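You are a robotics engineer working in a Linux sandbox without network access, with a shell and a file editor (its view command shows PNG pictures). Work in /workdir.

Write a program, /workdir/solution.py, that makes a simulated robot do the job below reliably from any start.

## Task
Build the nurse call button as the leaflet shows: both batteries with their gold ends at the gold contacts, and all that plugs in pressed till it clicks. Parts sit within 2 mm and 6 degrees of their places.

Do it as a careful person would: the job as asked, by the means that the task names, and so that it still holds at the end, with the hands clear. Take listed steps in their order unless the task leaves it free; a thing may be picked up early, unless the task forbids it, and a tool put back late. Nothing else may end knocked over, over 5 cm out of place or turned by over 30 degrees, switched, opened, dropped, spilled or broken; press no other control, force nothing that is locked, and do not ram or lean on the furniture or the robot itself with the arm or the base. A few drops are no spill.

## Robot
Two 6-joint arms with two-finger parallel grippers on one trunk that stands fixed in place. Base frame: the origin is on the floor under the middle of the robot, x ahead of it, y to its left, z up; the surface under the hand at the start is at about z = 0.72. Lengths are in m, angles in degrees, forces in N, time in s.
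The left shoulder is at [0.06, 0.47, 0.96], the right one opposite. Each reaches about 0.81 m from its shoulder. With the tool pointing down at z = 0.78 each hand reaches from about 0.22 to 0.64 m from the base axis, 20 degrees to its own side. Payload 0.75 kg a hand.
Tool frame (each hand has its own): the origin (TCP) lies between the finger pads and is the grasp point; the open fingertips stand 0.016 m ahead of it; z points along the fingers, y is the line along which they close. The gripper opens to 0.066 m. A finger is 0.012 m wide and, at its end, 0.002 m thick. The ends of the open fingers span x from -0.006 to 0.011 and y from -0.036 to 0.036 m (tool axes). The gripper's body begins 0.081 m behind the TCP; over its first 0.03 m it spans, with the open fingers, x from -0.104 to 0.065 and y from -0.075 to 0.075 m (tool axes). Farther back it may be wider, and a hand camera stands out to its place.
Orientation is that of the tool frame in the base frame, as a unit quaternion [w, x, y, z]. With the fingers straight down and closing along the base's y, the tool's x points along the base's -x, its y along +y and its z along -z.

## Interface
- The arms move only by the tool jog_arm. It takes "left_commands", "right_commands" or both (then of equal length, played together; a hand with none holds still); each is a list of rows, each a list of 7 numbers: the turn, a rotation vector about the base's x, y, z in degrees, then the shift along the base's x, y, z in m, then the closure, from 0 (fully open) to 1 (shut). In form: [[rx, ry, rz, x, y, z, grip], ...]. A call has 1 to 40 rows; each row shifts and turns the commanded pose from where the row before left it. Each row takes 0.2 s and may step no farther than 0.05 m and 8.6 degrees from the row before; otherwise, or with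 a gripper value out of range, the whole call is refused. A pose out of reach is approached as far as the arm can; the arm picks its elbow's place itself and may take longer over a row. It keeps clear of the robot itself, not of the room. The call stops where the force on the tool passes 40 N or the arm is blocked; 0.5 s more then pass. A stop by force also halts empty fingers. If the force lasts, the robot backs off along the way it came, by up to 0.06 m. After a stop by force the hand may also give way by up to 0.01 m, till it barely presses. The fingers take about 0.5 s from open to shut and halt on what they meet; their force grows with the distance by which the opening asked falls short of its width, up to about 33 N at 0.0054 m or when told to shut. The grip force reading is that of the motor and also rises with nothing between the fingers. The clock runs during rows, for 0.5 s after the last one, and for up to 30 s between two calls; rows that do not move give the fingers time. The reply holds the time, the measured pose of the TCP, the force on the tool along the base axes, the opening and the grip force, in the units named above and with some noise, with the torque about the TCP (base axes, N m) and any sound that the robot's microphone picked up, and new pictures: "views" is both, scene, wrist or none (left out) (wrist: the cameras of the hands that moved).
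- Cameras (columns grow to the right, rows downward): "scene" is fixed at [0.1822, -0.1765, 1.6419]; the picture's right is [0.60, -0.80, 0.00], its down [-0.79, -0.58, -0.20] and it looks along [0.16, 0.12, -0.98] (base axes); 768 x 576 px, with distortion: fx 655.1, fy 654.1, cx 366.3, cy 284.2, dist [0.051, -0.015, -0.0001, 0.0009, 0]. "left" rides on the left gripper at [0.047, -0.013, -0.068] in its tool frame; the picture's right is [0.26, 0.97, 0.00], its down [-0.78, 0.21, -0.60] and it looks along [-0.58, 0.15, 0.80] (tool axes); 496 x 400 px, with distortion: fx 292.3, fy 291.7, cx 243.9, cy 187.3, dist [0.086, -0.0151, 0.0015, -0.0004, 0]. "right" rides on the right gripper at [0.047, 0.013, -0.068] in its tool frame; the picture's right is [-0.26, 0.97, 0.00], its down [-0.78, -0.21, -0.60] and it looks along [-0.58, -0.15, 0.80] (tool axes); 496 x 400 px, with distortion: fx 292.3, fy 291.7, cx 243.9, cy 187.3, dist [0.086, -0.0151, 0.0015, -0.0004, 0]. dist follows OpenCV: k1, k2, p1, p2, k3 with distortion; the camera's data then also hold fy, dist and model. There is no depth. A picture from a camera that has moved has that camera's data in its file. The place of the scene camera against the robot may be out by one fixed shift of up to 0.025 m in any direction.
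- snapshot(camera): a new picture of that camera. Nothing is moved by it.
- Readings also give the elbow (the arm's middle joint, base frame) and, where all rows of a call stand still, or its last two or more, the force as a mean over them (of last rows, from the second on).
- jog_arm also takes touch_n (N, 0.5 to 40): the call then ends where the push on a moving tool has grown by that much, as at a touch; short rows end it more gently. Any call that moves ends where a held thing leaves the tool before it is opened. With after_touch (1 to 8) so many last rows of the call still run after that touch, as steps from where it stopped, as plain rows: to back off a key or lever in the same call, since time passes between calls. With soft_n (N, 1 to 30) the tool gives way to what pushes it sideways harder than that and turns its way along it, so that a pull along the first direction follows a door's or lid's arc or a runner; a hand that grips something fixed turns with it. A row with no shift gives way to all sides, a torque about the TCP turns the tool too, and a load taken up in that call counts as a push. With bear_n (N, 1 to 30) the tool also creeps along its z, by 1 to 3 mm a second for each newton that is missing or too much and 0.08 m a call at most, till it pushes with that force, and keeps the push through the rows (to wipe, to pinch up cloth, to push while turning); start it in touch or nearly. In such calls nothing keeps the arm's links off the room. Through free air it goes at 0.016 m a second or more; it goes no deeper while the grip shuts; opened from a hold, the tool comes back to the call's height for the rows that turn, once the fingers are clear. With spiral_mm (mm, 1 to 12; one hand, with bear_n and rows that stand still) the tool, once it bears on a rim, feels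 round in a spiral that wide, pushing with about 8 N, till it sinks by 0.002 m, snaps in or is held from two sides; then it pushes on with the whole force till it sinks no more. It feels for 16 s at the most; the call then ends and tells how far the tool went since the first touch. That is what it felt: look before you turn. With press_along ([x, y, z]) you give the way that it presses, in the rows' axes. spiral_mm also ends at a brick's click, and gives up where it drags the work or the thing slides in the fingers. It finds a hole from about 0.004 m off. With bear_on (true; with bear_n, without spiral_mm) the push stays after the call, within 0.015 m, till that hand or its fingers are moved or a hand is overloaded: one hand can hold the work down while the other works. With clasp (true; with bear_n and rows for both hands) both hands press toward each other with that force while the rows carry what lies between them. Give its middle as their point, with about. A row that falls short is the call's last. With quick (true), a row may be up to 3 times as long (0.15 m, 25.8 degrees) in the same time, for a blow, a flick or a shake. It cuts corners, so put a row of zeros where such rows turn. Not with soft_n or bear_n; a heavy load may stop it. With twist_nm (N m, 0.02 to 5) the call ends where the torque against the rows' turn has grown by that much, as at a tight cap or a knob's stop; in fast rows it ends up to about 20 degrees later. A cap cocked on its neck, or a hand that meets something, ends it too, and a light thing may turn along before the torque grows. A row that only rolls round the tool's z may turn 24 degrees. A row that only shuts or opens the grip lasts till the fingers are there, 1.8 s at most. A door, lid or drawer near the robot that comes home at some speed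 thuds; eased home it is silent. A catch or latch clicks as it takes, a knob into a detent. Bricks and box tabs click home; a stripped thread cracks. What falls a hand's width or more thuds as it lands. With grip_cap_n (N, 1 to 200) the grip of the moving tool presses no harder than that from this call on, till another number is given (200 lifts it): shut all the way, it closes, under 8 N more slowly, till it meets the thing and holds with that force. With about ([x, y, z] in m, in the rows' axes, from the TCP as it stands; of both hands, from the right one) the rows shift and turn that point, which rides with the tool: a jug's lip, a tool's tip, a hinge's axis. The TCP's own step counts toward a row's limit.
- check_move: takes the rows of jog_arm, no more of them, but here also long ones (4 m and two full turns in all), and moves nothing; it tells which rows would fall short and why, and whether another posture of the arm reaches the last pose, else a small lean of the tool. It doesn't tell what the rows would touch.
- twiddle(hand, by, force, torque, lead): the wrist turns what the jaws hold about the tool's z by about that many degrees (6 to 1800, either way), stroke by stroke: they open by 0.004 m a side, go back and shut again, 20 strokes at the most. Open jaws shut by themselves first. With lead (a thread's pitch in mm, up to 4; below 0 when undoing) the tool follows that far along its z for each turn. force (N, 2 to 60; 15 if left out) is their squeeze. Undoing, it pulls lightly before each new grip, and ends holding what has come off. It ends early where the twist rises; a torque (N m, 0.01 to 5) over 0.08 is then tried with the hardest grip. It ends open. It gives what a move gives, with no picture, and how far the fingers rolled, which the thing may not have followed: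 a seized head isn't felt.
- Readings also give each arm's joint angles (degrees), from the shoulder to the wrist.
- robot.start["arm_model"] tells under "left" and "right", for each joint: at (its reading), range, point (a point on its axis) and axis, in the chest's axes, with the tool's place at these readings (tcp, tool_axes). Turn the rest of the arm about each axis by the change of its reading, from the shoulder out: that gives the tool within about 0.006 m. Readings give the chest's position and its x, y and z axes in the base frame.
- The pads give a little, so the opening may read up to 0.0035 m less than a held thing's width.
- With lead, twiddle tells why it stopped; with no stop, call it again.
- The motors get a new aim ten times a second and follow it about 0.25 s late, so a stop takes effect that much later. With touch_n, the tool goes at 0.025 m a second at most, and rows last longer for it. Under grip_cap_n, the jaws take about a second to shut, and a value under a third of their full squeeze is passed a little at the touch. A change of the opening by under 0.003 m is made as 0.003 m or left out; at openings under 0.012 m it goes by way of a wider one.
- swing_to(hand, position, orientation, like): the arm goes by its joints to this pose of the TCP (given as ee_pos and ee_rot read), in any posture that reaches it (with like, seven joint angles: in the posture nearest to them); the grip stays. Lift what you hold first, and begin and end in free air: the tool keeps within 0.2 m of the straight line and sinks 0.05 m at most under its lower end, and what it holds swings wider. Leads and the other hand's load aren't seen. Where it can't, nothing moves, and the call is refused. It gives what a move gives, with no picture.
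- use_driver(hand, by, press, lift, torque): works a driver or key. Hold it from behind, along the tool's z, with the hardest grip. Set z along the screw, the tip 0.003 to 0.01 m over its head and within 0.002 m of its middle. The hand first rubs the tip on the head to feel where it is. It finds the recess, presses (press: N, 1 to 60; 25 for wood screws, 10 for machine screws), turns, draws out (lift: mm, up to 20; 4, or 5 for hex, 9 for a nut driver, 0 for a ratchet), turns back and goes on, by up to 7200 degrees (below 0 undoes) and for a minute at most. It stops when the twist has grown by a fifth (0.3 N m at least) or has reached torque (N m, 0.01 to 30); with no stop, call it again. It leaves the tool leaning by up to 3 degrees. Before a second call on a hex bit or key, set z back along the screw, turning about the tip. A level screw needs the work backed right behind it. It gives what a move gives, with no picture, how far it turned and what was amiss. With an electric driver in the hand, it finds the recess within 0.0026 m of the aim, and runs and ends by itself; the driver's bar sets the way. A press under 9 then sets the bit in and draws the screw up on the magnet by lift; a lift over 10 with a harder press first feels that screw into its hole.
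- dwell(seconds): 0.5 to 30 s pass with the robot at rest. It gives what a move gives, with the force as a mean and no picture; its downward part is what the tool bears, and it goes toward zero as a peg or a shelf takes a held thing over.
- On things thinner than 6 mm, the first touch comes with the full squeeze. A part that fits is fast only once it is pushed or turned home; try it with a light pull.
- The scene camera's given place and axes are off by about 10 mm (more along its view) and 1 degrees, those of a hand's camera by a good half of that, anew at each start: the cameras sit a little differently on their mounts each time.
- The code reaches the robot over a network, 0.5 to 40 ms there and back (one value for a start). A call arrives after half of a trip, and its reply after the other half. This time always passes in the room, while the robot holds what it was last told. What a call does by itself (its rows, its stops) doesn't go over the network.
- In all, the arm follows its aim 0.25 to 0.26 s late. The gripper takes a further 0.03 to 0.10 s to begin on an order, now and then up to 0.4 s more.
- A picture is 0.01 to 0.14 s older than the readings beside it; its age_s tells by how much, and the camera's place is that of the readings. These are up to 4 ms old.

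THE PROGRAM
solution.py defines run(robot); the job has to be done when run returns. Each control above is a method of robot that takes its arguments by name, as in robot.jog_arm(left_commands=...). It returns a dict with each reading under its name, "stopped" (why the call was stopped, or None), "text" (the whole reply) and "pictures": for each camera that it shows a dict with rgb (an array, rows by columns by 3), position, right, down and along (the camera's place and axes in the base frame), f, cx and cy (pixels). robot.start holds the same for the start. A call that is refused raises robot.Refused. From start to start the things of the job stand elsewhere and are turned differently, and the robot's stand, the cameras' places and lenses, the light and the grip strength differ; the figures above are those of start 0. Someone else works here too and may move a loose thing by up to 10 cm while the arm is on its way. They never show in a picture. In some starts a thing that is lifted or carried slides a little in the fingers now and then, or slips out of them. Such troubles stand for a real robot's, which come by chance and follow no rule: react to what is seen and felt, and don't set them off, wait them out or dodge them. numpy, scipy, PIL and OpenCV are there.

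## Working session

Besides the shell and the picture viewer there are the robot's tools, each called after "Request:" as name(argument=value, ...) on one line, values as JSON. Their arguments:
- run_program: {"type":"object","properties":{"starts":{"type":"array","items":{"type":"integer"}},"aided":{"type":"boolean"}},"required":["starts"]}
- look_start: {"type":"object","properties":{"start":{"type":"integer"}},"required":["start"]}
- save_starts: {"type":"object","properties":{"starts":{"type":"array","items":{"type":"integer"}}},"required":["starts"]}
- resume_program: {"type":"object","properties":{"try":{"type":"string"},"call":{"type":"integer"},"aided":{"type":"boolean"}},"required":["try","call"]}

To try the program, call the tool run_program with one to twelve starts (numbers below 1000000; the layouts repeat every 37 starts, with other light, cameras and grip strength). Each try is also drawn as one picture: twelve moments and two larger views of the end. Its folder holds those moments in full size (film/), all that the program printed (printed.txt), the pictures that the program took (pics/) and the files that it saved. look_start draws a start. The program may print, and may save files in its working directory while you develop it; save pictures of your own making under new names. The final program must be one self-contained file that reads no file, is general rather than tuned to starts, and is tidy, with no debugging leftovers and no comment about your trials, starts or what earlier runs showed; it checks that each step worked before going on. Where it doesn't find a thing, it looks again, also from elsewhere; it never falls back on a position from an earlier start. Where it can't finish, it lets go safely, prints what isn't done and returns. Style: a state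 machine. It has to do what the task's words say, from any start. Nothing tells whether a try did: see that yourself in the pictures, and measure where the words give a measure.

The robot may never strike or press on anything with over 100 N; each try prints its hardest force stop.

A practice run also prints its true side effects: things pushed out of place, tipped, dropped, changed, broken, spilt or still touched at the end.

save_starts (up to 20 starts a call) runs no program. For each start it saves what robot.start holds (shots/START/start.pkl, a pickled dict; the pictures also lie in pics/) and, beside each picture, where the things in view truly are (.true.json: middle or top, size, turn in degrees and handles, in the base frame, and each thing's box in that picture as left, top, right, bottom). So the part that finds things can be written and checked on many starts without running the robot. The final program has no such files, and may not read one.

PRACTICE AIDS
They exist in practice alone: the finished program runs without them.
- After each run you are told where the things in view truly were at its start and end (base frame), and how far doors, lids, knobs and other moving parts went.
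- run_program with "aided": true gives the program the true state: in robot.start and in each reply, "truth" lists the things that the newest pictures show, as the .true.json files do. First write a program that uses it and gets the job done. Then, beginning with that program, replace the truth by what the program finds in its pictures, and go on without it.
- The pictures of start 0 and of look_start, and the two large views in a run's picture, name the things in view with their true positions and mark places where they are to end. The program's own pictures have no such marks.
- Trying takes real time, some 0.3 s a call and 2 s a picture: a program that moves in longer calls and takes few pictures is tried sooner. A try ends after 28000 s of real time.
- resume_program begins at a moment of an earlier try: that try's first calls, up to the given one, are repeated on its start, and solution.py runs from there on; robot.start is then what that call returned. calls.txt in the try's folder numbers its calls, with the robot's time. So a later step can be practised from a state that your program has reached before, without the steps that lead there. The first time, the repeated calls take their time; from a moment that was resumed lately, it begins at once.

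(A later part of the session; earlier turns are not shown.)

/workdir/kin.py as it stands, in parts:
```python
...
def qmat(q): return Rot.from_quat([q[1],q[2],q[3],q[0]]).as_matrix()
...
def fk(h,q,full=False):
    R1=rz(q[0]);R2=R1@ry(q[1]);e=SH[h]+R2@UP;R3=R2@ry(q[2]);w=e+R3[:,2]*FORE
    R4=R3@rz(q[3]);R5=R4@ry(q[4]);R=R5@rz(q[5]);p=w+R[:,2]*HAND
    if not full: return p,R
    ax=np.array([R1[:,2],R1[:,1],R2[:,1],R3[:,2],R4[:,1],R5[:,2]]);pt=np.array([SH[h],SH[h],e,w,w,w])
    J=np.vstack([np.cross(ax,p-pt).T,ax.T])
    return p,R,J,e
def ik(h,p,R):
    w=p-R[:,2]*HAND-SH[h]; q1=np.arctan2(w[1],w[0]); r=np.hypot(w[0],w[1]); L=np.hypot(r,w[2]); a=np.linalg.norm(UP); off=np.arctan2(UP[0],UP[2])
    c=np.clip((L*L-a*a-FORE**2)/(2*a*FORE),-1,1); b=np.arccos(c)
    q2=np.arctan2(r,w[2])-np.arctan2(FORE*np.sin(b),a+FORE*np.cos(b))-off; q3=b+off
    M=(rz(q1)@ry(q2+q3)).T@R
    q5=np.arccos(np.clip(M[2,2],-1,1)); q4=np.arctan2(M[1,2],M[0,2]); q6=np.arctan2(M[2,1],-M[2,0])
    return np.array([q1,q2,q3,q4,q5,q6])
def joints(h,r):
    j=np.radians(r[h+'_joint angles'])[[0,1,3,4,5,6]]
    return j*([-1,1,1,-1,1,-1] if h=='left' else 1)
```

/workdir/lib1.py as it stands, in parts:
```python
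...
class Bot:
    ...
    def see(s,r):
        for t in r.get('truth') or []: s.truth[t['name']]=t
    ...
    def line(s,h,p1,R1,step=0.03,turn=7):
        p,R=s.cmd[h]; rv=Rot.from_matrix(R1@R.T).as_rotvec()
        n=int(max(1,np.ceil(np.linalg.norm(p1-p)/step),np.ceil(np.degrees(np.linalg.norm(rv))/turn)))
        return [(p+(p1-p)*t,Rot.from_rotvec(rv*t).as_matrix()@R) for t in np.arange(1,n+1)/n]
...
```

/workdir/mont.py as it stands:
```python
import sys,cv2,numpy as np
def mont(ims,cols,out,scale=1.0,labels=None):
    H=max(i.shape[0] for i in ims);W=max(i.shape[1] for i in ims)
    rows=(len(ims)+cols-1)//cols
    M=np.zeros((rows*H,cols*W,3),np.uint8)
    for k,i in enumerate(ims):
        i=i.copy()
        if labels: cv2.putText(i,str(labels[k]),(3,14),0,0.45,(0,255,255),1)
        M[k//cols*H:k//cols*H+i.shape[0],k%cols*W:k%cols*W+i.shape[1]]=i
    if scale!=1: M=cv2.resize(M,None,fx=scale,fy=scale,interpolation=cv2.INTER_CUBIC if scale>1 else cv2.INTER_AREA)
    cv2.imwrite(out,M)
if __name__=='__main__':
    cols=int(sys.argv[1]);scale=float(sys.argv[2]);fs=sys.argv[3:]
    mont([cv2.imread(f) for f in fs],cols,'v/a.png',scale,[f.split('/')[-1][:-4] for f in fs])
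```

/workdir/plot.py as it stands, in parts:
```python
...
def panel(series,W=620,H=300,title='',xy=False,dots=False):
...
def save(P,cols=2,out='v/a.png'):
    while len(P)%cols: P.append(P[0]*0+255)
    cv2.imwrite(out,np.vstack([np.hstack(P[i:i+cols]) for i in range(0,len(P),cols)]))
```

```bash
cd /workdir; cat > an2.py <<'EOF'
import pickle,sys,glob
from kin import *
from plot import *
np.set_printoptions(precision=2,suppress=True,linewidth=170)
rows=[]
for i,d in enumerate(sorted(glob.glob('runs/006*'))):
    log=pickle.load(open(d+'/log.pkl','rb')); prev=log[0][2]
    for kind,a,r in log[1:]:
        h=a[0]; pc,Rc=a[3],a[4]
        p,R=np.array(r[h+'_ee_pos']),qmat(r[h+'_ee_rot'])
        qc=ik(h,pc,Rc);q=ik(h,p,R);q0=ik(h,np.array(prev[h+'_ee_pos']),qmat(prev[h+'_ee_rot']))
        if kind=='swing': print(d,h,np.degrees(qc-q),r['clock']-prev['clock'])
        else: rows.append((i*2+(h=='left'),h,np.degrees(q),np.degrees(qc-q),np.degrees(q-q0)))
        prev=r
E=np.array([r[3] for r in rows]);Q=np.array([r[2] for r in rows]);DQ=np.array([r[4] for r in rows]);I=np.array([r[0] for r in rows])
P=[]
for j in range(6):
    P.append(panel([(np.arcsinh(DQ[:,j]*4)[I==i],E[:,j][I==i]) for i in range(6)],xy=True,dots=True,title='e%d vs asinh dq'%(j+1),W=460))
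save(P,3)
EOF
python3 an2.py; tail -1 runs/006_start7/log.txt; head -22 runs/006_start7/log.txt | grep -v left_
```

```text
runs/006_start27 right [-0.34 -1.02 -0.11  0.03 -0.05 -0.59] 1.8
runs/006_start27 left [ 0.43 -1.24  0.16 -0.02 -0.36  0.22] 1.2
runs/006_start27 right [-0.28 -1.38  0.14 -0.2  -0.09  0.39] 1.3999999999999915
runs/006_start27 left [ 0.26 -1.04 -0.22 -0.03  0.08  0.39] 2.299999999999983
runs/006_start32 right [-0.26 -1.18  0.12  0.09 -0.27 -0.42] 1.5
runs/006_start32 left [ 0.33 -1.28  0.1   0.15 -0.31  0.15] 1.6
runs/006_start32 right [-0.15 -1.34  0.15 -0.2  -0.14 -0.17] 2.3999999999999915
runs/006_start32 left [ 0.05 -1.34  0.16  0.37 -0.19 -0.13] 1.6999999999999886
runs/006_start7 right [-0.38 -1.17  0.09 -0.03 -0.2  -0.14] 1.8
runs/006_start7 left [ 0.38 -1.19  0.02  0.03 -0.11  0.25] 1.4999999999999998
runs/006_start7 right [-0.28 -1.11 -0.13 -0.08  0.37 -0.47] 1.2999999999999972
runs/006_start7 left [ 0.46 -0.93 -0.28 -0.21  0.33  0.67] 2.0
real 107.06651186943054
clock: 1.8
right_ee_pos: [0.3281, -0.3286, 0.9142]
right_ee_rot: [-0.01, -0.002, 1.0, -0.005]
right_force: [5.7, 2.7, -0.1]
right_wrist_torque: [0.02, 0.08, -0.1]
right_finger_gap: 0.066
right_gripper_force: 0.1
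right_joint angles: [27.8, -2.4, 0.0, 122.0, 0.0, 61.7, 27.6]
right_elbow: [0.1021, -0.4482, 1.2621]
chest position: [0.0001, 0.0002, 0.96]
chest axes: [[1.0, 0.0, 0.0], [0.0, 1.0, 0.0], [0.0, 0.0, 1.0]]
clock: 3.3
```

View /workdir/v/a.png

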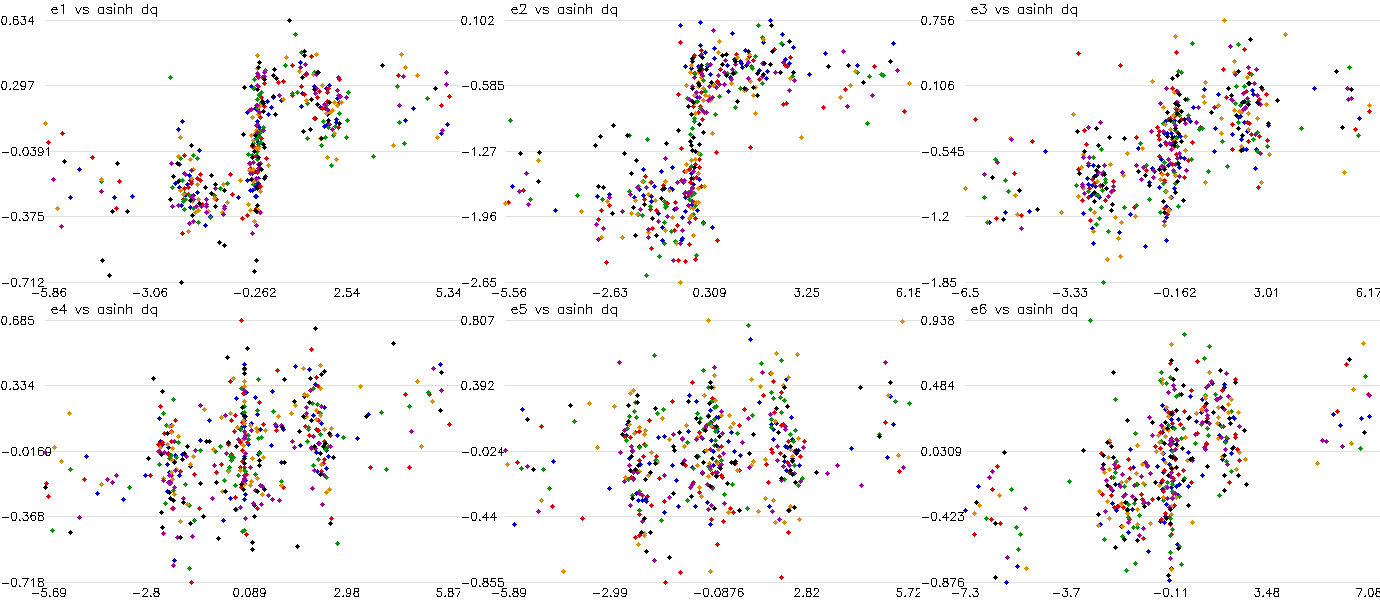

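```bash
cd /workdir; cat > an3.py <<'EOF'
import pickle,sys,glob
from kin import *
np.set_printoptions(precision=2,suppress=True,linewidth=170)
rows=[]
for i,d in enumerate(sorted(glob.glob('runs/006*'))):
    log=pickle.load(open(d+'/log.pkl','rb')); prev=log[0][2]
    for kind,a,r in log[1:]:
        h=a[0]; pc,Rc=a[3],a[4]
        p,R=np.array(r[h+'_ee_pos']),qmat(r[h+'_ee_rot'])
        qc=ik(h,pc,Rc);q=joints(h,r);q0=joints(h,prev)
        pf,Rf,J,el=fk(h,q,True)
        if kind!='swing': rows.append((i*2+(h=='left'),h,q,np.degrees(qc-q),np.degrees(q-q0),J,(pf-p)*1e3,np.degrees(Rot.from_matrix(Rf@R.T).as_rotvec()),(el-r[h+'_elbow'])*1e3,np.degrees(qc-ik(h,p,R))))
        prev=r
E=np.array([r[3] for r in rows]);Q=np.array([r[2] for r in rows]);DQ=np.array([r[4] for r in rows]);I=np.array([r[0] for r in rows])
for k in (6,7,8): print('fk(joints)-reading',np.array([r[k] for r in rows]).mean(0),np.array([r[k] for r in rows]).std(0))
m=(np.abs(DQ)>.25).all(1)
res=np.zeros_like(E)
for j in range(6):
    sg=np.sign(DQ[:,j]); g2=np.sin(Q[:,1]+0.196); g3=np.sin(Q[:,1]+Q[:,2])
    X=np.c_[np.ones(len(E)),sg,g2,g3,sg*g2,sg*np.exp(-np.abs(DQ[:,j])/1.)]
    c=np.linalg.lstsq(X[m],E[m,j],rcond=None)[0]; res[:,j]=E[:,j]-X@c
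    print(j,c,res[m,j].std(),'per-arm',np.array([res[m&(I==i),j].mean() for i in range(6)]),np.array([(res[:,j]*sg)[m&(I==i)].mean() for i in range(6)]))
print(np.corrcoef(res[m].T))
C=np.array([r[5]@np.radians(x) for r,x in zip(rows,res)])[m]
print('cart',C[:,:3].std(0)*1e3,np.degrees(C[:,3:].std(0)))
EOF
python3 an3.py
```

```text
fk(joints)-reading [ 0.08 -0.01 -0.27] [0.26 0.27 0.3 ]
fk(joints)-reading [-0.    0.02 -0.  ] [0.07 0.06 0.08]
fk(joints)-reading [ 0.1  -0.03 -0.21] [0.34 0.33 0.33]
0 [-0.08  0.3  -0.01  0.1  -0.16  0.12] 0.14093298038897314 per-arm [ 0.02  0.01 -0.   -0.01  0.03 -0.04] [-0.04 -0.   -0.05  0.01  0.03  0.05]
1 [ 0.4   0.31 -0.44 -1.48  0.55  0.03] 0.1995275578405592 per-arm [ 0.13 -0.07  0.03 -0.01 -0.03 -0.04] [ 0.05 -0.01 -0.   -0.04  0.01 -0.01]
2 [-0.32  0.44 -0.3   0.03 -0.21  0.33] 0.3077999456843429 per-arm [-0.08  0.09 -0.13 -0.06  0.09  0.07] [ 0.01 -0.1   0.01  0.06  0.02 -0.01]
3 [-0.14  0.02 -0.04  0.19  0.15  0.01] 0.19467447845914623 per-arm [ 0.02  0.03 -0.06  0.08 -0.1   0.03] [ 0.   -0.03 -0.02 -0.04 -0.01  0.08]
4 [ 0.73  0.01  0.75 -1.49  0.07  0.2 ] 0.27827909330889977 per-arm [ 0.01 -0.1   0.11  0.08 -0.03 -0.07] [ 0.    0.02  0.05  0.04 -0.02 -0.06]
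5 [-0.06  0.11 -0.59  0.51  0.24  0.02] 0.23730817072553537 per-arm [ 0.04 -0.    0.06 -0.06  0.09 -0.11] [ 0.05 -0.01 -0.06 -0.02  0.02  0.02]
[[ 1.   -0.   -0.04 -0.26 -0.02  0.64]
 [-0.    1.   -0.73  0.03  0.39  0.04]
 [-0.04 -0.73  1.   -0.09 -0.69 -0.  ]
 [-0.26  0.03 -0.09  1.    0.1  -0.55]
 [-0.02  0.39 -0.69  0.1   1.   -0.02]
 [ 0.64  0.04 -0.   -0.55 -0.02  1.  ]]
cart [1.11 1.01 1.14] [0.2  0.16 0.16]
```

```bash
cd /workdir; python3 mont.py 5 0.7 $(ls runs/005_start24/pics/*_right.png | tail -14)  $(ls runs/005_start24/pics/*_left.png | tail -6)
```

```text
(no output)
```

View /workdir/v/a.png

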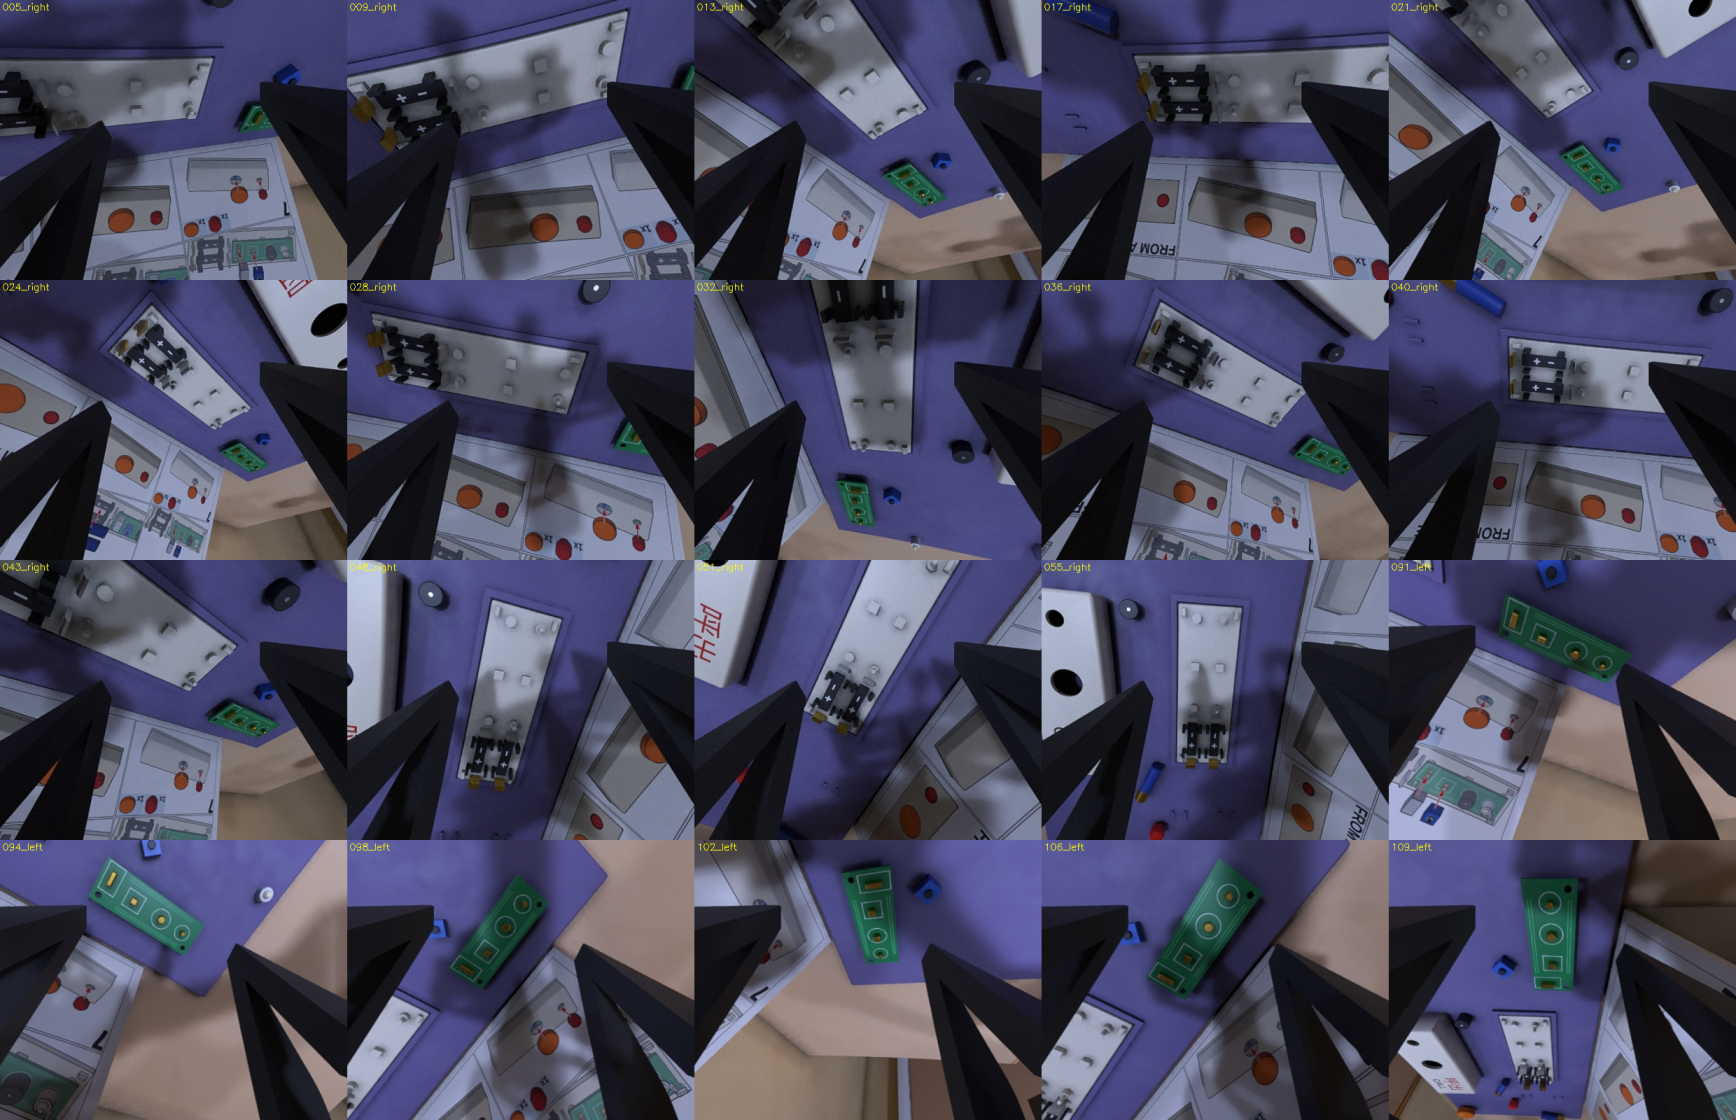

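```bash
cd /workdir; cat > crop.py <<'EOF'
import sys,cv2,numpy as np
from mont import mont
def crop(f,x0,y0,x1,y1,s=3,gain=None,grid=True):
    im=cv2.imread(f) if isinstance(f,str) else f
    c=im[y0:y1,x0:x1].astype(np.float32)
    c=(255*(c/max(np.percentile(c,99.5),1))**0.7).clip(0,255).astype(np.uint8)
    c=cv2.resize(c,None,fx=s,fy=s,interpolation=cv2.INTER_CUBIC)
    if grid:
        for x in range((x0//20+1)*20,x1,20): cv2.line(c,(int((x-x0+.5)*s),0),(int((x-x0+.5)*s),6),(0,255,255)); cv2.putText(c,str(x),(int((x-x0)*s)-10,16),0,0.33,(0,255,255))
        for y in range((y0//20+1)*20,y1,20): cv2.line(c,(0,int((y-y0+.5)*s)),(6,int((y-y0+.5)*s)),(0,255,255)); cv2.putText(c,str(y),(7,int((y-y0)*s)+4),0,0.33,(0,255,255))
    return c
EOF
python3 -c "
from crop import *
d='runs/005_start24/pics/'
mont([crop(d+'009_right.png',0,0,420,225,3),crop(d+'028_right.png',10,30,370,200,3.5),crop('runs/003_start0/pics/023_right.png',80,10,360,320,2.2)],1,'v/a.png')"
```

```text
(no output)
```

View /workdir/v/a.png

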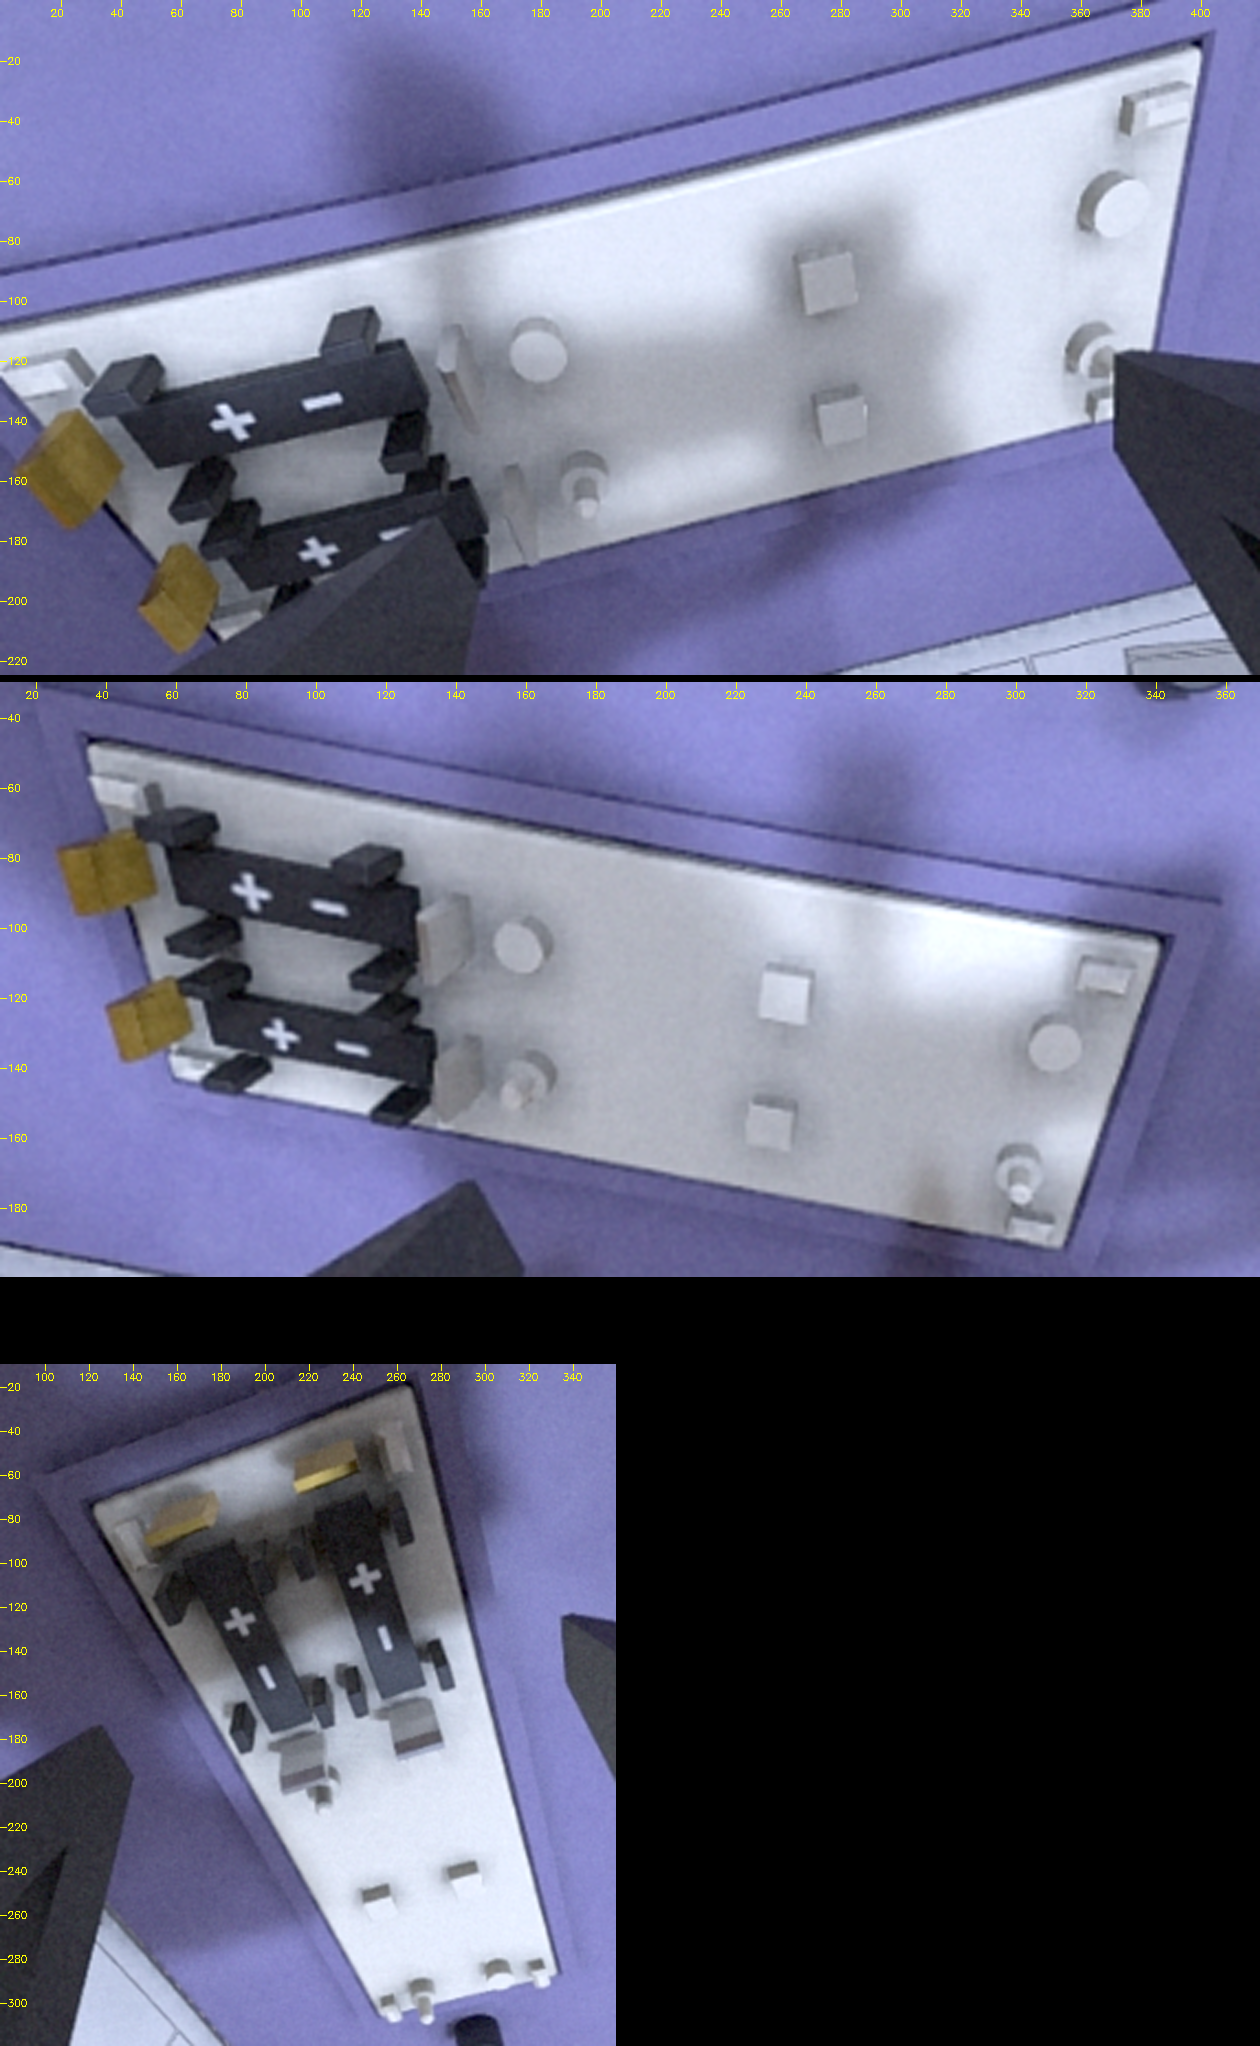

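```bash
cd /workdir; cat > t.py <<'EOF'
import json,cv2,numpy as np
from kin import *
np.set_printoptions(precision=4,suppress=True)
c=json.load(open('runs/005_start24/pics/028_right.json'))
K=np.array([[c['f'],0,c['cx']],[0,c['fy'],c['cy']],[0,0,1]])
uv=np.array([(34,46),(342,103),(313,192),(58,143.5)],float)
X=np.array([[-.029,-.085,0],[-.029,.085,0],[.029,.085,0],[.029,-.085,0]])+[0.41,-0.085,0.732]
ok,r,t=cv2.solvePnP(X,uv,K,np.array(c['dist']),flags=cv2.SOLVEPNP_IPPE)
R=cv2.Rodrigues(r)[0].T; p=-R@t[:,0]
print(cv2.projectPoints(X,r,t,K,np.array(c['dist']))[0][:,0]-uv)
R0=np.array([c['right'],c['down'],c['along']]).T
print(p,c['position'],np.degrees(Rot.from_matrix(R@R0.T).as_rotvec()))
EOF
python3 t.py
```

```text
[[ 582.6329 -369.8462]
 [ 342.6858 -421.2377]
 [ 395.9977 -491.2476]
 [ 583.2134 -454.7538]]
[-0.2822  0.6543  0.2805] [0.3352, -0.0261, 0.9031] [-108.9148 -102.3806   -0.5495]
```

```bash
cd /workdir; sed -i 's/flags=cv2.SOLVEPNP_IPPE/flags=cv2.SOLVEPNP_SQPNP/' t.py; python3 t.py
```

```text
[[-0.0425 -0.1571]
 [-0.1257  0.0449]
 [ 0.0699  0.0007]
 [ 0.0655  0.0914]]
[ 0.3409 -0.0358  0.8972] [0.3352, -0.0261, 0.9031] [2.516  3.0917 4.3737]
```

```bash
cd /workdir; mkdir -p src; cat > src/a_base.py <<'EOF'
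import cv2
import numpy as np
from scipy.spatial.transform import Rotation

MM = 0.001
DEG = np.pi / 180
UP = np.array([0.0, 0.0, 1.0])


# ---------------------------------------------------------------- poses (4 x 4 matrices)

def pose(place=(0, 0, 0), turn=None):
    T = np.eye(4)
    T[:3, 3] = place
    if turn is not None:
        T[:3, :3] = turn
    return T


def rotation(vector):
    return cv2.Rodrigues(np.asarray(vector, float))[0]


def rot_x(angle):
    return rotation((angle, 0, 0))


def rot_y(angle):
    return rotation((0, angle, 0))


def rot_z(angle):
    return rotation((0, 0, angle))


def rotvec(R):
    return Rotation.from_matrix(R[:3, :3]).as_rotvec()


def inv(T):
    return pose(-T[:3, :3].T @ T[:3, 3], T[:3, :3].T)


def apply(T, points):
    return np.asarray(points) @ T[:3, :3].T + T[:3, 3]


def nudge(T, step):
    """T shifted by step[:3] and turned about its own origin by step[3:], in the outer frame's axes."""
    return pose(T[:3, 3] + step[:3], rotation(step[3:]) @ T[:3, :3])


def gap(A, B):
    """The step that nudges B onto A."""
    return np.r_[A[:3, 3] - B[:3, 3], rotvec(A[:3, :3] @ B[:3, :3].T)]


def norm(v):
    return np.linalg.norm(v, axis=-1)


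def unit(v):
    return v / np.maximum(np.linalg.norm(v, axis=-1, keepdims=True), 1e-12)


def wrap(angle, period=2 * np.pi):
    return (angle + period / 2) % period - period / 2


def yaw_of(T):
    return np.arctan2(T[1, 0], T[0, 0])
EOF
cat > src/b_shapes.py <<'EOF'


# ---------------------------------------------------------------- shapes

COLOURS = {
    "purple": (84, 78, 142), "table": (160, 130, 118), "white": (165, 166, 182), "black": (26, 26, 33),
    "green": (22, 92, 60), "gold": (125, 92, 22), "blue": (22, 50, 140), "red": (140, 20, 28),
    "orange": (175, 78, 18), "grey": (95, 95, 104), "hole": (24, 24, 40), "ink": (130, 35, 45),
}
PAINT = {name: k for k, name in enumerate(COLOURS)}
LOG_COLOUR = np.log(np.array(list(COLOURS.values()), float) + 12)
BOX, CYLINDER, BALL = range(3)


class Solid:
    """A box, an upright cylinder or an ellipsoid, given in mm; `edges` says whether its outline is tracked."""

    def __init__(self, kind, colour, centre, size, turn=None, edges=True):
        self.kind, self.paint, self.edges = kind, PAINT[colour], edges
        self.frame = pose(np.array(centre) * MM, turn)
        self.half = np.array(size) * MM / 2


def box(colour, x, y, z, length, width, **options):
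    return Solid(BOX, colour, (x, y, (z[0] + z[1]) / 2), (length, width, z[1] - z[0]), **options)


def disc(colour, x, y, z, diameter, **options):
    return Solid(CYLINDER, colour, (x, y, (z[0] + z[1]) / 2), (diameter, diameter, z[1] - z[0]), **options)


def outline(solid, eye, spacing):
    """Points and tangents, in the solid's unit coordinates, on the edges and limbs that `eye` may see."""
    eye = apply(inv(solid.frame), eye) / solid.half
    points, tangents = [], []

    def along(length):
        n = int(np.clip(length / spacing, 1, 60))
        return (np.arange(n) + 0.5) / n * 2 - 1

    def add(p, t):
        points.append(p)
        tangents.append(np.broadcast_to(t, p.shape))

    axes = np.eye(3)
    if solid.kind == BOX:
        for i, j, k in ((0, 1, 2), (1, 2, 0), (2, 0, 1)):
            if solid.half[i] > 0.6 * MM:
                for a in (-1, 1):
                    for b in (-1, 1):
                        if (a * eye[j] > 1) != (b * eye[k] > 1):
                            add(along(2 * solid.half[i])[:, None] * axes[i] + a * axes[j] + b * axes[k], axes[i])
        return (np.vstack(points), np.vstack(tangents)) if points else (np.zeros((0, 3)),) * 2
    angle = np.pi * along(max(2 * np.pi * solid.half[0], 10 * spacing))
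    ring, rim = np.c_[np.cos(angle), np.sin(angle), 0 * angle], np.c_[-np.sin(angle), np.cos(angle), 0 * angle]
    if solid.kind == BALL:
        far = norm(eye)
        side = unit(np.cross(eye, axes[np.argmin(np.abs(eye))]))
        plane = np.array([side, np.cross(eye / far, side), eye / far])
        return ring @ plane * np.sqrt(1 - far ** -2) + eye / far ** 2, rim @ plane
    for end in (-1, 1):
        keep = (ring @ eye > 1) != (end * eye[2] > 1)
        add(ring[keep] + end * axes[2], rim[keep])
    far = norm(eye[:2])
    if far > 1 and solid.half[2] > 0.6 * MM:
        for a in np.arctan2(eye[1], eye[0]) + np.array([-1, 1]) * np.arccos(1 / far):
            add(along(2 * solid.half[2])[:, None] * axes[2] + (np.cos(a), np.sin(a), 0), axes[2])
    return np.vstack(points), np.vstack(tangents)


def cast(things, eye, rays):
    """For each unit ray from `eye`: the distance to the first solid it meets, that solid and its thing's number."""
    depth = np.full(len(rays), np.inf)
    paint, owner = np.full(len(rays), -1), np.full(len(rays), -1)
    for number, (solids, T) in enumerate(things):
        for solid in solids:
            frame = T @ solid.frame
            to_centre = frame[:3, 3] - eye
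            near = np.flatnonzero(to_centre @ to_centre - (rays @ to_centre) ** 2 < solid.half @ solid.half)
            if not len(near):
                continue
            o = -to_centre @ frame[:3, :3] / solid.half
            d = rays[near] @ frame[:3, :3] / solid.half + 1e-9
            flat = (3, 1, 0)[solid.kind]
            enter, leave = np.zeros(len(near)), np.full(len(near), np.inf)
            for i in range(3 - flat, 3):
                a, b = (-1 - o[i]) / d[:, i], (1 - o[i]) / d[:, i]
                enter, leave = np.maximum(enter, np.minimum(a, b)), np.minimum(leave, np.maximum(a, b))
            if flat < 3:
                o, d = o[:3 - flat], d[:, :3 - flat]
                a, b = (d * d).sum(1), d @ o
                square = b * b - a * (o @ o - 1)
                root = np.sqrt(np.maximum(square, 0))
                enter = np.where(square > 0, np.maximum(enter, (-b - root) / a), np.inf)
                leave = np.minimum(leave, (-b + root) / a)
            hit = (enter < leave) & (enter < depth[near])
            depth[near[hit]], paint[near[hit]], owner[near[hit]] = enter[hit], solid.paint, number
    return depth, paint, owner
EOF
cat > rect.py <<'EOF'
# rectify a picture onto planes of the back's frame (u along its length toward the batteries, v away)
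exec(open('src/a_base.py').read())
import json
def load(f):
    c=json.load(open(f[:-4]+'.json')); K=np.array([[c['f'],0,c['cx']],[0,c['fy'],c['cy']],[0,0,1]]); return cv2.imread(f),K,np.array(c['dist']),c
def pnp(f,uv,X):
    im,K,dist,c=load(f)
    ok,r,t=cv2.solvePnP(np.array(X,float),np.array(uv,float),K,dist,flags=cv2.SOLVEPNP_SQPNP); return pose(t[:,0],cv2.Rodrigues(r)[0])
def rectify(f,T,z,u0,u1,v0,v1,s=7):
    im,K,dist,c=load(f)
    U,V=np.meshgrid(np.arange(u0,u1,1/s),np.arange(v1,v0,-1/s))
    X=apply(T,np.c_[U.ravel(),V.ravel(),np.full(U.size,z)]*MM)
    p=cv2.projectPoints(X,np.zeros(3),np.zeros(3),K,dist)[0].reshape(*U.shape,2).astype(np.float32)
    o=cv2.remap(im,p[...,0],p[...,1],cv2.INTER_CUBIC).astype(np.float32); o=(255*(o/np.percentile(o,99.5))**.7).clip(0,255).astype(np.uint8)
    for u in range(int(np.ceil(u0/10))*10,int(u1),10):
        cv2.putText(o,str(u),(int((u-u0)*s)-8,12),0,.4,(0,255,255))
        for v in range(int(np.ceil(v0/10))*10,int(v1),10): cv2.drawMarker(o,(int((u-u0)*s),int((v1-v)*s)),(0,0,255),0,5)
    for v in range(int(np.ceil(v0/10))*10,int(v1),10): cv2.putText(o,str(v),(0,int((v1-v)*s)+4),0,.4,(0,255,255))
    return o
EOF
python3 - <<'EOF'
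exec(open('rect.py').read())
f='runs/005_start24/pics/028_right.png'
T=pnp(f,[(34,46),(342,103),(313,192),(58,143.5)],np.array([[85,-29,0],[-85,-29,0],[-85,29,0],[85,29,0]])*MM)
print(inv(T)[:3,3])
f2='runs/003_start0/pics/023_right.png'
T2=pnp(f2,[(266,19),(333,286.5),(253,305),(122,73)],np.array([[85,-29,0],[-85,-29,0],[-85,29,0],[85,29,0]])*MM)
print(inv(T2)[:3,3])
cv2.imwrite('v/a.png',np.vstack([rectify(f,T,0,-98,98,-40,40),rectify(f2,T2,0,-98,98,-40,40)]))
EOF
```

```text
[-0.04924612 -0.06909682  0.16522832]
[ 0.10286167 -0.02012342  0.12189508]
```

View /workdir/v/a.png

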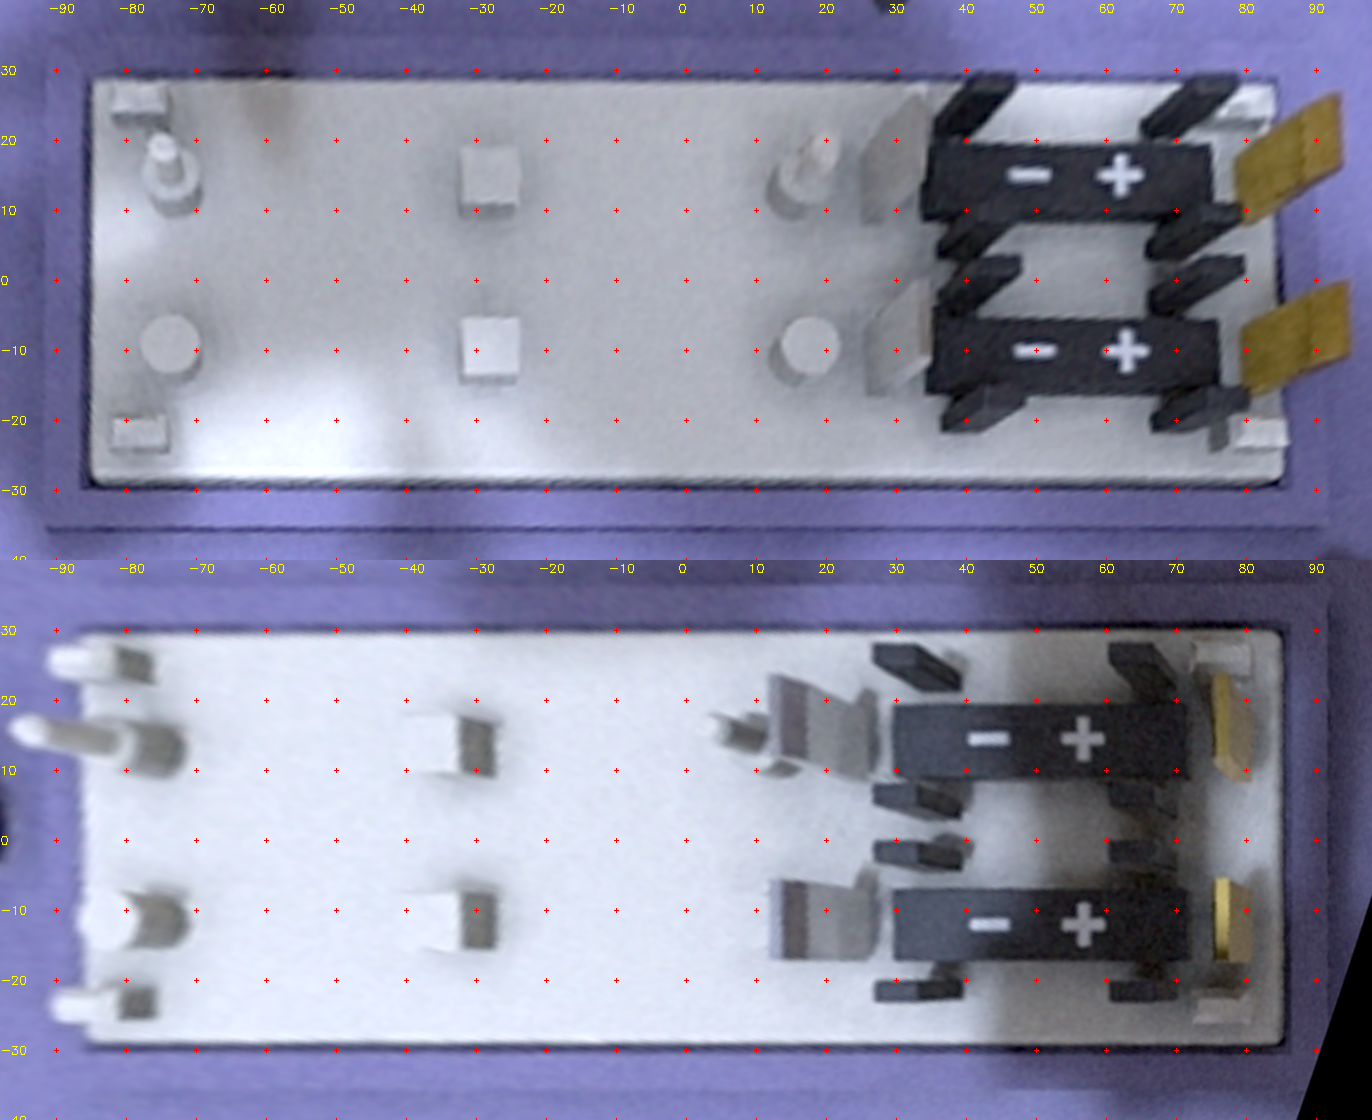

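```bash
cd /workdir; cat > src/d_view.py <<'EOF'


# ---------------------------------------------------------------- pictures and fitting shapes to them

class View:
    """One picture with its lens, the camera's pose as best known, and what the fingers hide."""

    def __init__(self, picture):
        self.rgb = np.asarray(picture["rgb"])[..., :3].astype(np.float32)
        self.height, self.width = self.rgb.shape[:2]
        self.focal = np.array([picture["f"], picture.get("fy", picture["f"])])
        self.centre = np.array([picture["cx"], picture["cy"]])
        self.lens = np.array(picture.get("dist", np.zeros(5)), float)
        axes = np.array([picture["right"], picture["down"], picture["along"]]).T
        self.read = pose(picture["position"], Rotation.from_matrix(axes).as_matrix())
        self.camera = self.read
        self.hidden = np.zeros((self.height, self.width), np.uint8)

    def project(self, points, camera=None):
        p = apply(inv(self.camera if camera is None else camera), points)
        x, y = np.moveaxis(np.clip(p[..., :2] / np.maximum(p[..., 2:], 1e-4), -1.6, 1.6), -1, 0)
        k1, k2, p1, p2 = self.lens[:4]
        r = x * x + y * y
        radial = 1 + k1 * r + k2 * r * r
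        bent = (x * radial + 2 * p1 * x * y + p2 * (r + 2 * x * x), y * radial + p1 * (r + 2 * y * y) + 2 * p2 * x * y)
        return np.stack(bent, -1) * self.focal + self.centre

    def rays(self, pixels):
        K = np.array([[self.focal[0], 0, self.centre[0]], [0, self.focal[1], self.centre[1]], [0, 0, 1]])
        flat = cv2.undistortPoints(np.asarray(pixels, float).reshape(-1, 1, 2), K, self.lens)[:, 0]
        return unit(np.c_[flat, np.ones(len(flat))]) @ self.camera[:3, :3].T

    def on_plane(self, pixels, height):
        rays = self.rays(pixels)
        return self.camera[:3, 3] + rays * ((height - self.camera[2, 3]) / np.minimum(rays[:, 2:], -0.05))

    def shows(self, pixels, margin=2):
        u, v = np.moveaxis(np.rint(pixels).astype(int), -1, 0)
        inside = (u >= margin) & (u < self.width - margin) & (v >= margin) & (v < self.height - margin)
        return inside & (self.hidden[np.clip(v, 0, self.height - 1), np.clip(u, 0, self.width - 1)] == 0)

    def sample(self, pixels, image=None):
        image = self.rgb if image is None else image
        return cv2.remap(image, pixels.astype(np.float32), None, cv2.INTER_LINEAR, borderMode=cv2.BORDER_REPLICATE)


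def visible_edges(view, targets, others, spacing):
    """Where the targets' outlines should show: 3-d points, picture normals and the colour step across each."""
    eye = view.camera[:3, 3]
    points, tangents, paints = [np.zeros((0, 3))], [np.zeros((0, 3))], [np.zeros(0, int)]
    for solids, T in targets:
        for solid in solids:
            if solid.edges:
                frame = T @ solid.frame
                far = max(norm(frame[:3, 3] - eye), 0.07)
                p, t = outline(solid, apply(inv(T), eye), spacing * far / view.focal[0])
                points.append(apply(frame, p * solid.half))
                tangents.append((t * solid.half) @ frame[:3, :3].T)
                paints.append(np.full(len(p), solid.paint))
    X, tangent, own = np.vstack(points), unit(np.vstack(tangents)), np.concatenate(paints)
    keep = view.shows(view.project(X), 4) & ((X - eye) @ view.camera[:3, 2] > 0.02)
    X, tangent, own = X[keep], tangent[keep], own[keep]
    ray, far = unit(X - eye), norm(X - eye)
    across = unit(np.cross(ray, tangent)) / view.focal[0]
    depth, paint, _ = cast(targets + others, eye, unit(np.vstack([ray - 1.2 * across, ray + 1.2 * across])))
    depth, paint = depth.reshape(2, -1), paint.reshape(2, -1)
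    keep = (depth.max(0) > far - 1.5 * MM) & (depth.min(0) < far + 4 * MM) & (paint[0] != paint[1])
    keep &= (paint == own).any(0) & (paint >= 0).all(0) & (norm(np.cross(ray, tangent)) > 0.25)
    X, tangent, across, paint = X[keep], tangent[keep], across[keep], paint[:, keep]
    pixel = view.project(X)
    normal = unit(view.project(X + 1e-4 * tangent) - pixel)[:, ::-1] * (1, -1)
    normal *= np.sign((normal * (view.project(X + 0.1 * across) - pixel)).sum(1))[:, None]
    return X, normal, LOG_COLOUR[paint[1]] - LOG_COLOUR[paint[0]]


def find_edges(view, pixel, normal, step, reach):
    """Looks along each normal for the expected colour step; returns its offset in pixels and its strength."""
    pace = 0.5 if reach <= 6 else 1.0
    offsets = np.arange(-reach - 3, reach + 3.01, pace)
    line = pixel[:, None] + offsets[:, None] * normal[:, None]
    side = (normal[:, ::-1] * (1, -1))[:, None] * 1.2
    profile = (view.sample(line - side) + view.sample(line) + view.sample(line + side)) / 3
    weight = step - 0.6 * step.mean(1, keepdims=True)
    weight /= np.maximum((weight * step).sum(1, keepdims=True), 0.04)
    level = (np.log(profile + 12) * weight[:, None]).sum(2)
    k = int(round(1 / pace))
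    rise = np.zeros_like(level)
    rise[:, k:-k] = np.minimum(level[:, 2 * k:] - level[:, :-2 * k], 1.5)
    rise[~view.shows(line, 0) | (np.abs(offsets) > reach)] = 0
    best = np.argmax(rise * (1 - 0.5 * (offsets / (reach + 1)) ** 2), 1)
    best = np.clip(best, 3 * k, len(offsets) - 1 - 3 * k)
    rows = np.arange(len(pixel))[:, None]
    near = best[:, None] + np.arange(-2 * k, 2 * k + 1)
    colours = profile[rows, near]
    slope = (np.diff(colours, axis=1) * unit(colours[:, -1] - colours[:, 0])[:, None]).sum(2)
    slope = np.maximum(slope - 0.4 * slope.max(1, keepdims=True), 0) + 1e-9
    offset = (slope * (offsets[near][:, 1:] - pace / 2)).sum(1) / slope.sum(1)
    return offset, rise[rows[:, 0], best]


class Fit:
    """A fitted frame, what the picture alone says of it, and the share of the expected edges that were found."""

    def __init__(self, frame, information, support, count):
        self.frame, self.information, self.support, self.count = frame, information, support, count


def fit(view, targets, others, frame, prior, reaches=(5, 3, 2), moves_camera=False, spacing=4.0, start=None):
    """Moves `frame`, and with it either the targets or the camera, until the targets' edges meet the picture's.

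    `prior` is the information matrix that ties the frame to where it was; the search begins at `start`.
    """
    camera, current = view.camera, frame if start is None else start
    result = Fit(current, np.zeros((6, 6)), 0.0, 0)
    for reach in reaches:
        motion = current @ inv(frame)
        placed = targets if moves_camera else [(solids, motion @ T) for solids, T in targets]
        view.camera = motion @ camera if moves_camera else camera
        X, normal, step = visible_edges(view, placed, others, spacing)
        if len(X) < 8:
            break
        pixel = view.project(X)
        offset, strength = find_edges(view, pixel, normal, step, reach)
        pull = np.stack([((view.project(X + 1e-5 * axis) - pixel) * normal).sum(1) for axis in np.eye(3)], 1) / 1e-5
        J = np.c_[pull, np.cross(X - current[:3, 3], pull)] * (-1 if moves_camera else 1)
        trust = np.clip((strength - 0.08) / 0.25, 0, 1) / (0.5 ** 2 * max(1, len(X) / 40))
        away, change = gap(current, frame), np.zeros(6)
        for scale in np.geomspace(reach * 1.2, max(0.8, reach * 0.25), 6):
            weight = trust / (1 + ((offset - J @ change) / scale) ** 2) ** 2
            information = (J.T * weight) @ J
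            change = np.linalg.solve(information + prior, J.T @ (weight * offset) - prior @ away)
        current = nudge(current, change)
        found = (np.abs(offset - J @ change) < 1.2) & (strength > 0.15)
        result = Fit(current, information, found.mean(), int(found.sum()))
    view.camera = camera
    return result


def spread(shift, turn):
    """The information matrix of independent errors: shifts in mm and turns in degrees, one or three of each."""
    return np.diag(1 / np.r_[np.ones(3) * shift * MM, np.ones(3) * turn * DEG] ** 2)
EOF
python3 -c "
from crop import *
d='runs/003_start0/pics/'
mont([crop(d+'007_left.png',90,0,370,160,3),crop(d+'008_left.png',50,10,370,190,2.6),crop('runs/005_start24/pics/094_left.png',110,15,310,175,3),crop(d+'025_right.png',140,60,330,210,3.2),crop(d+'026_right.png',110,0,380,185,2.6),np.hstack([crop(d+'009_left.png',195,65,265,145,4),crop(d+'013_left.png',180,50,250,130,4),crop(d+'010_left.png',120,90,190,170,4)])],2,'v/a.png')"
```

```text
(no output)
```

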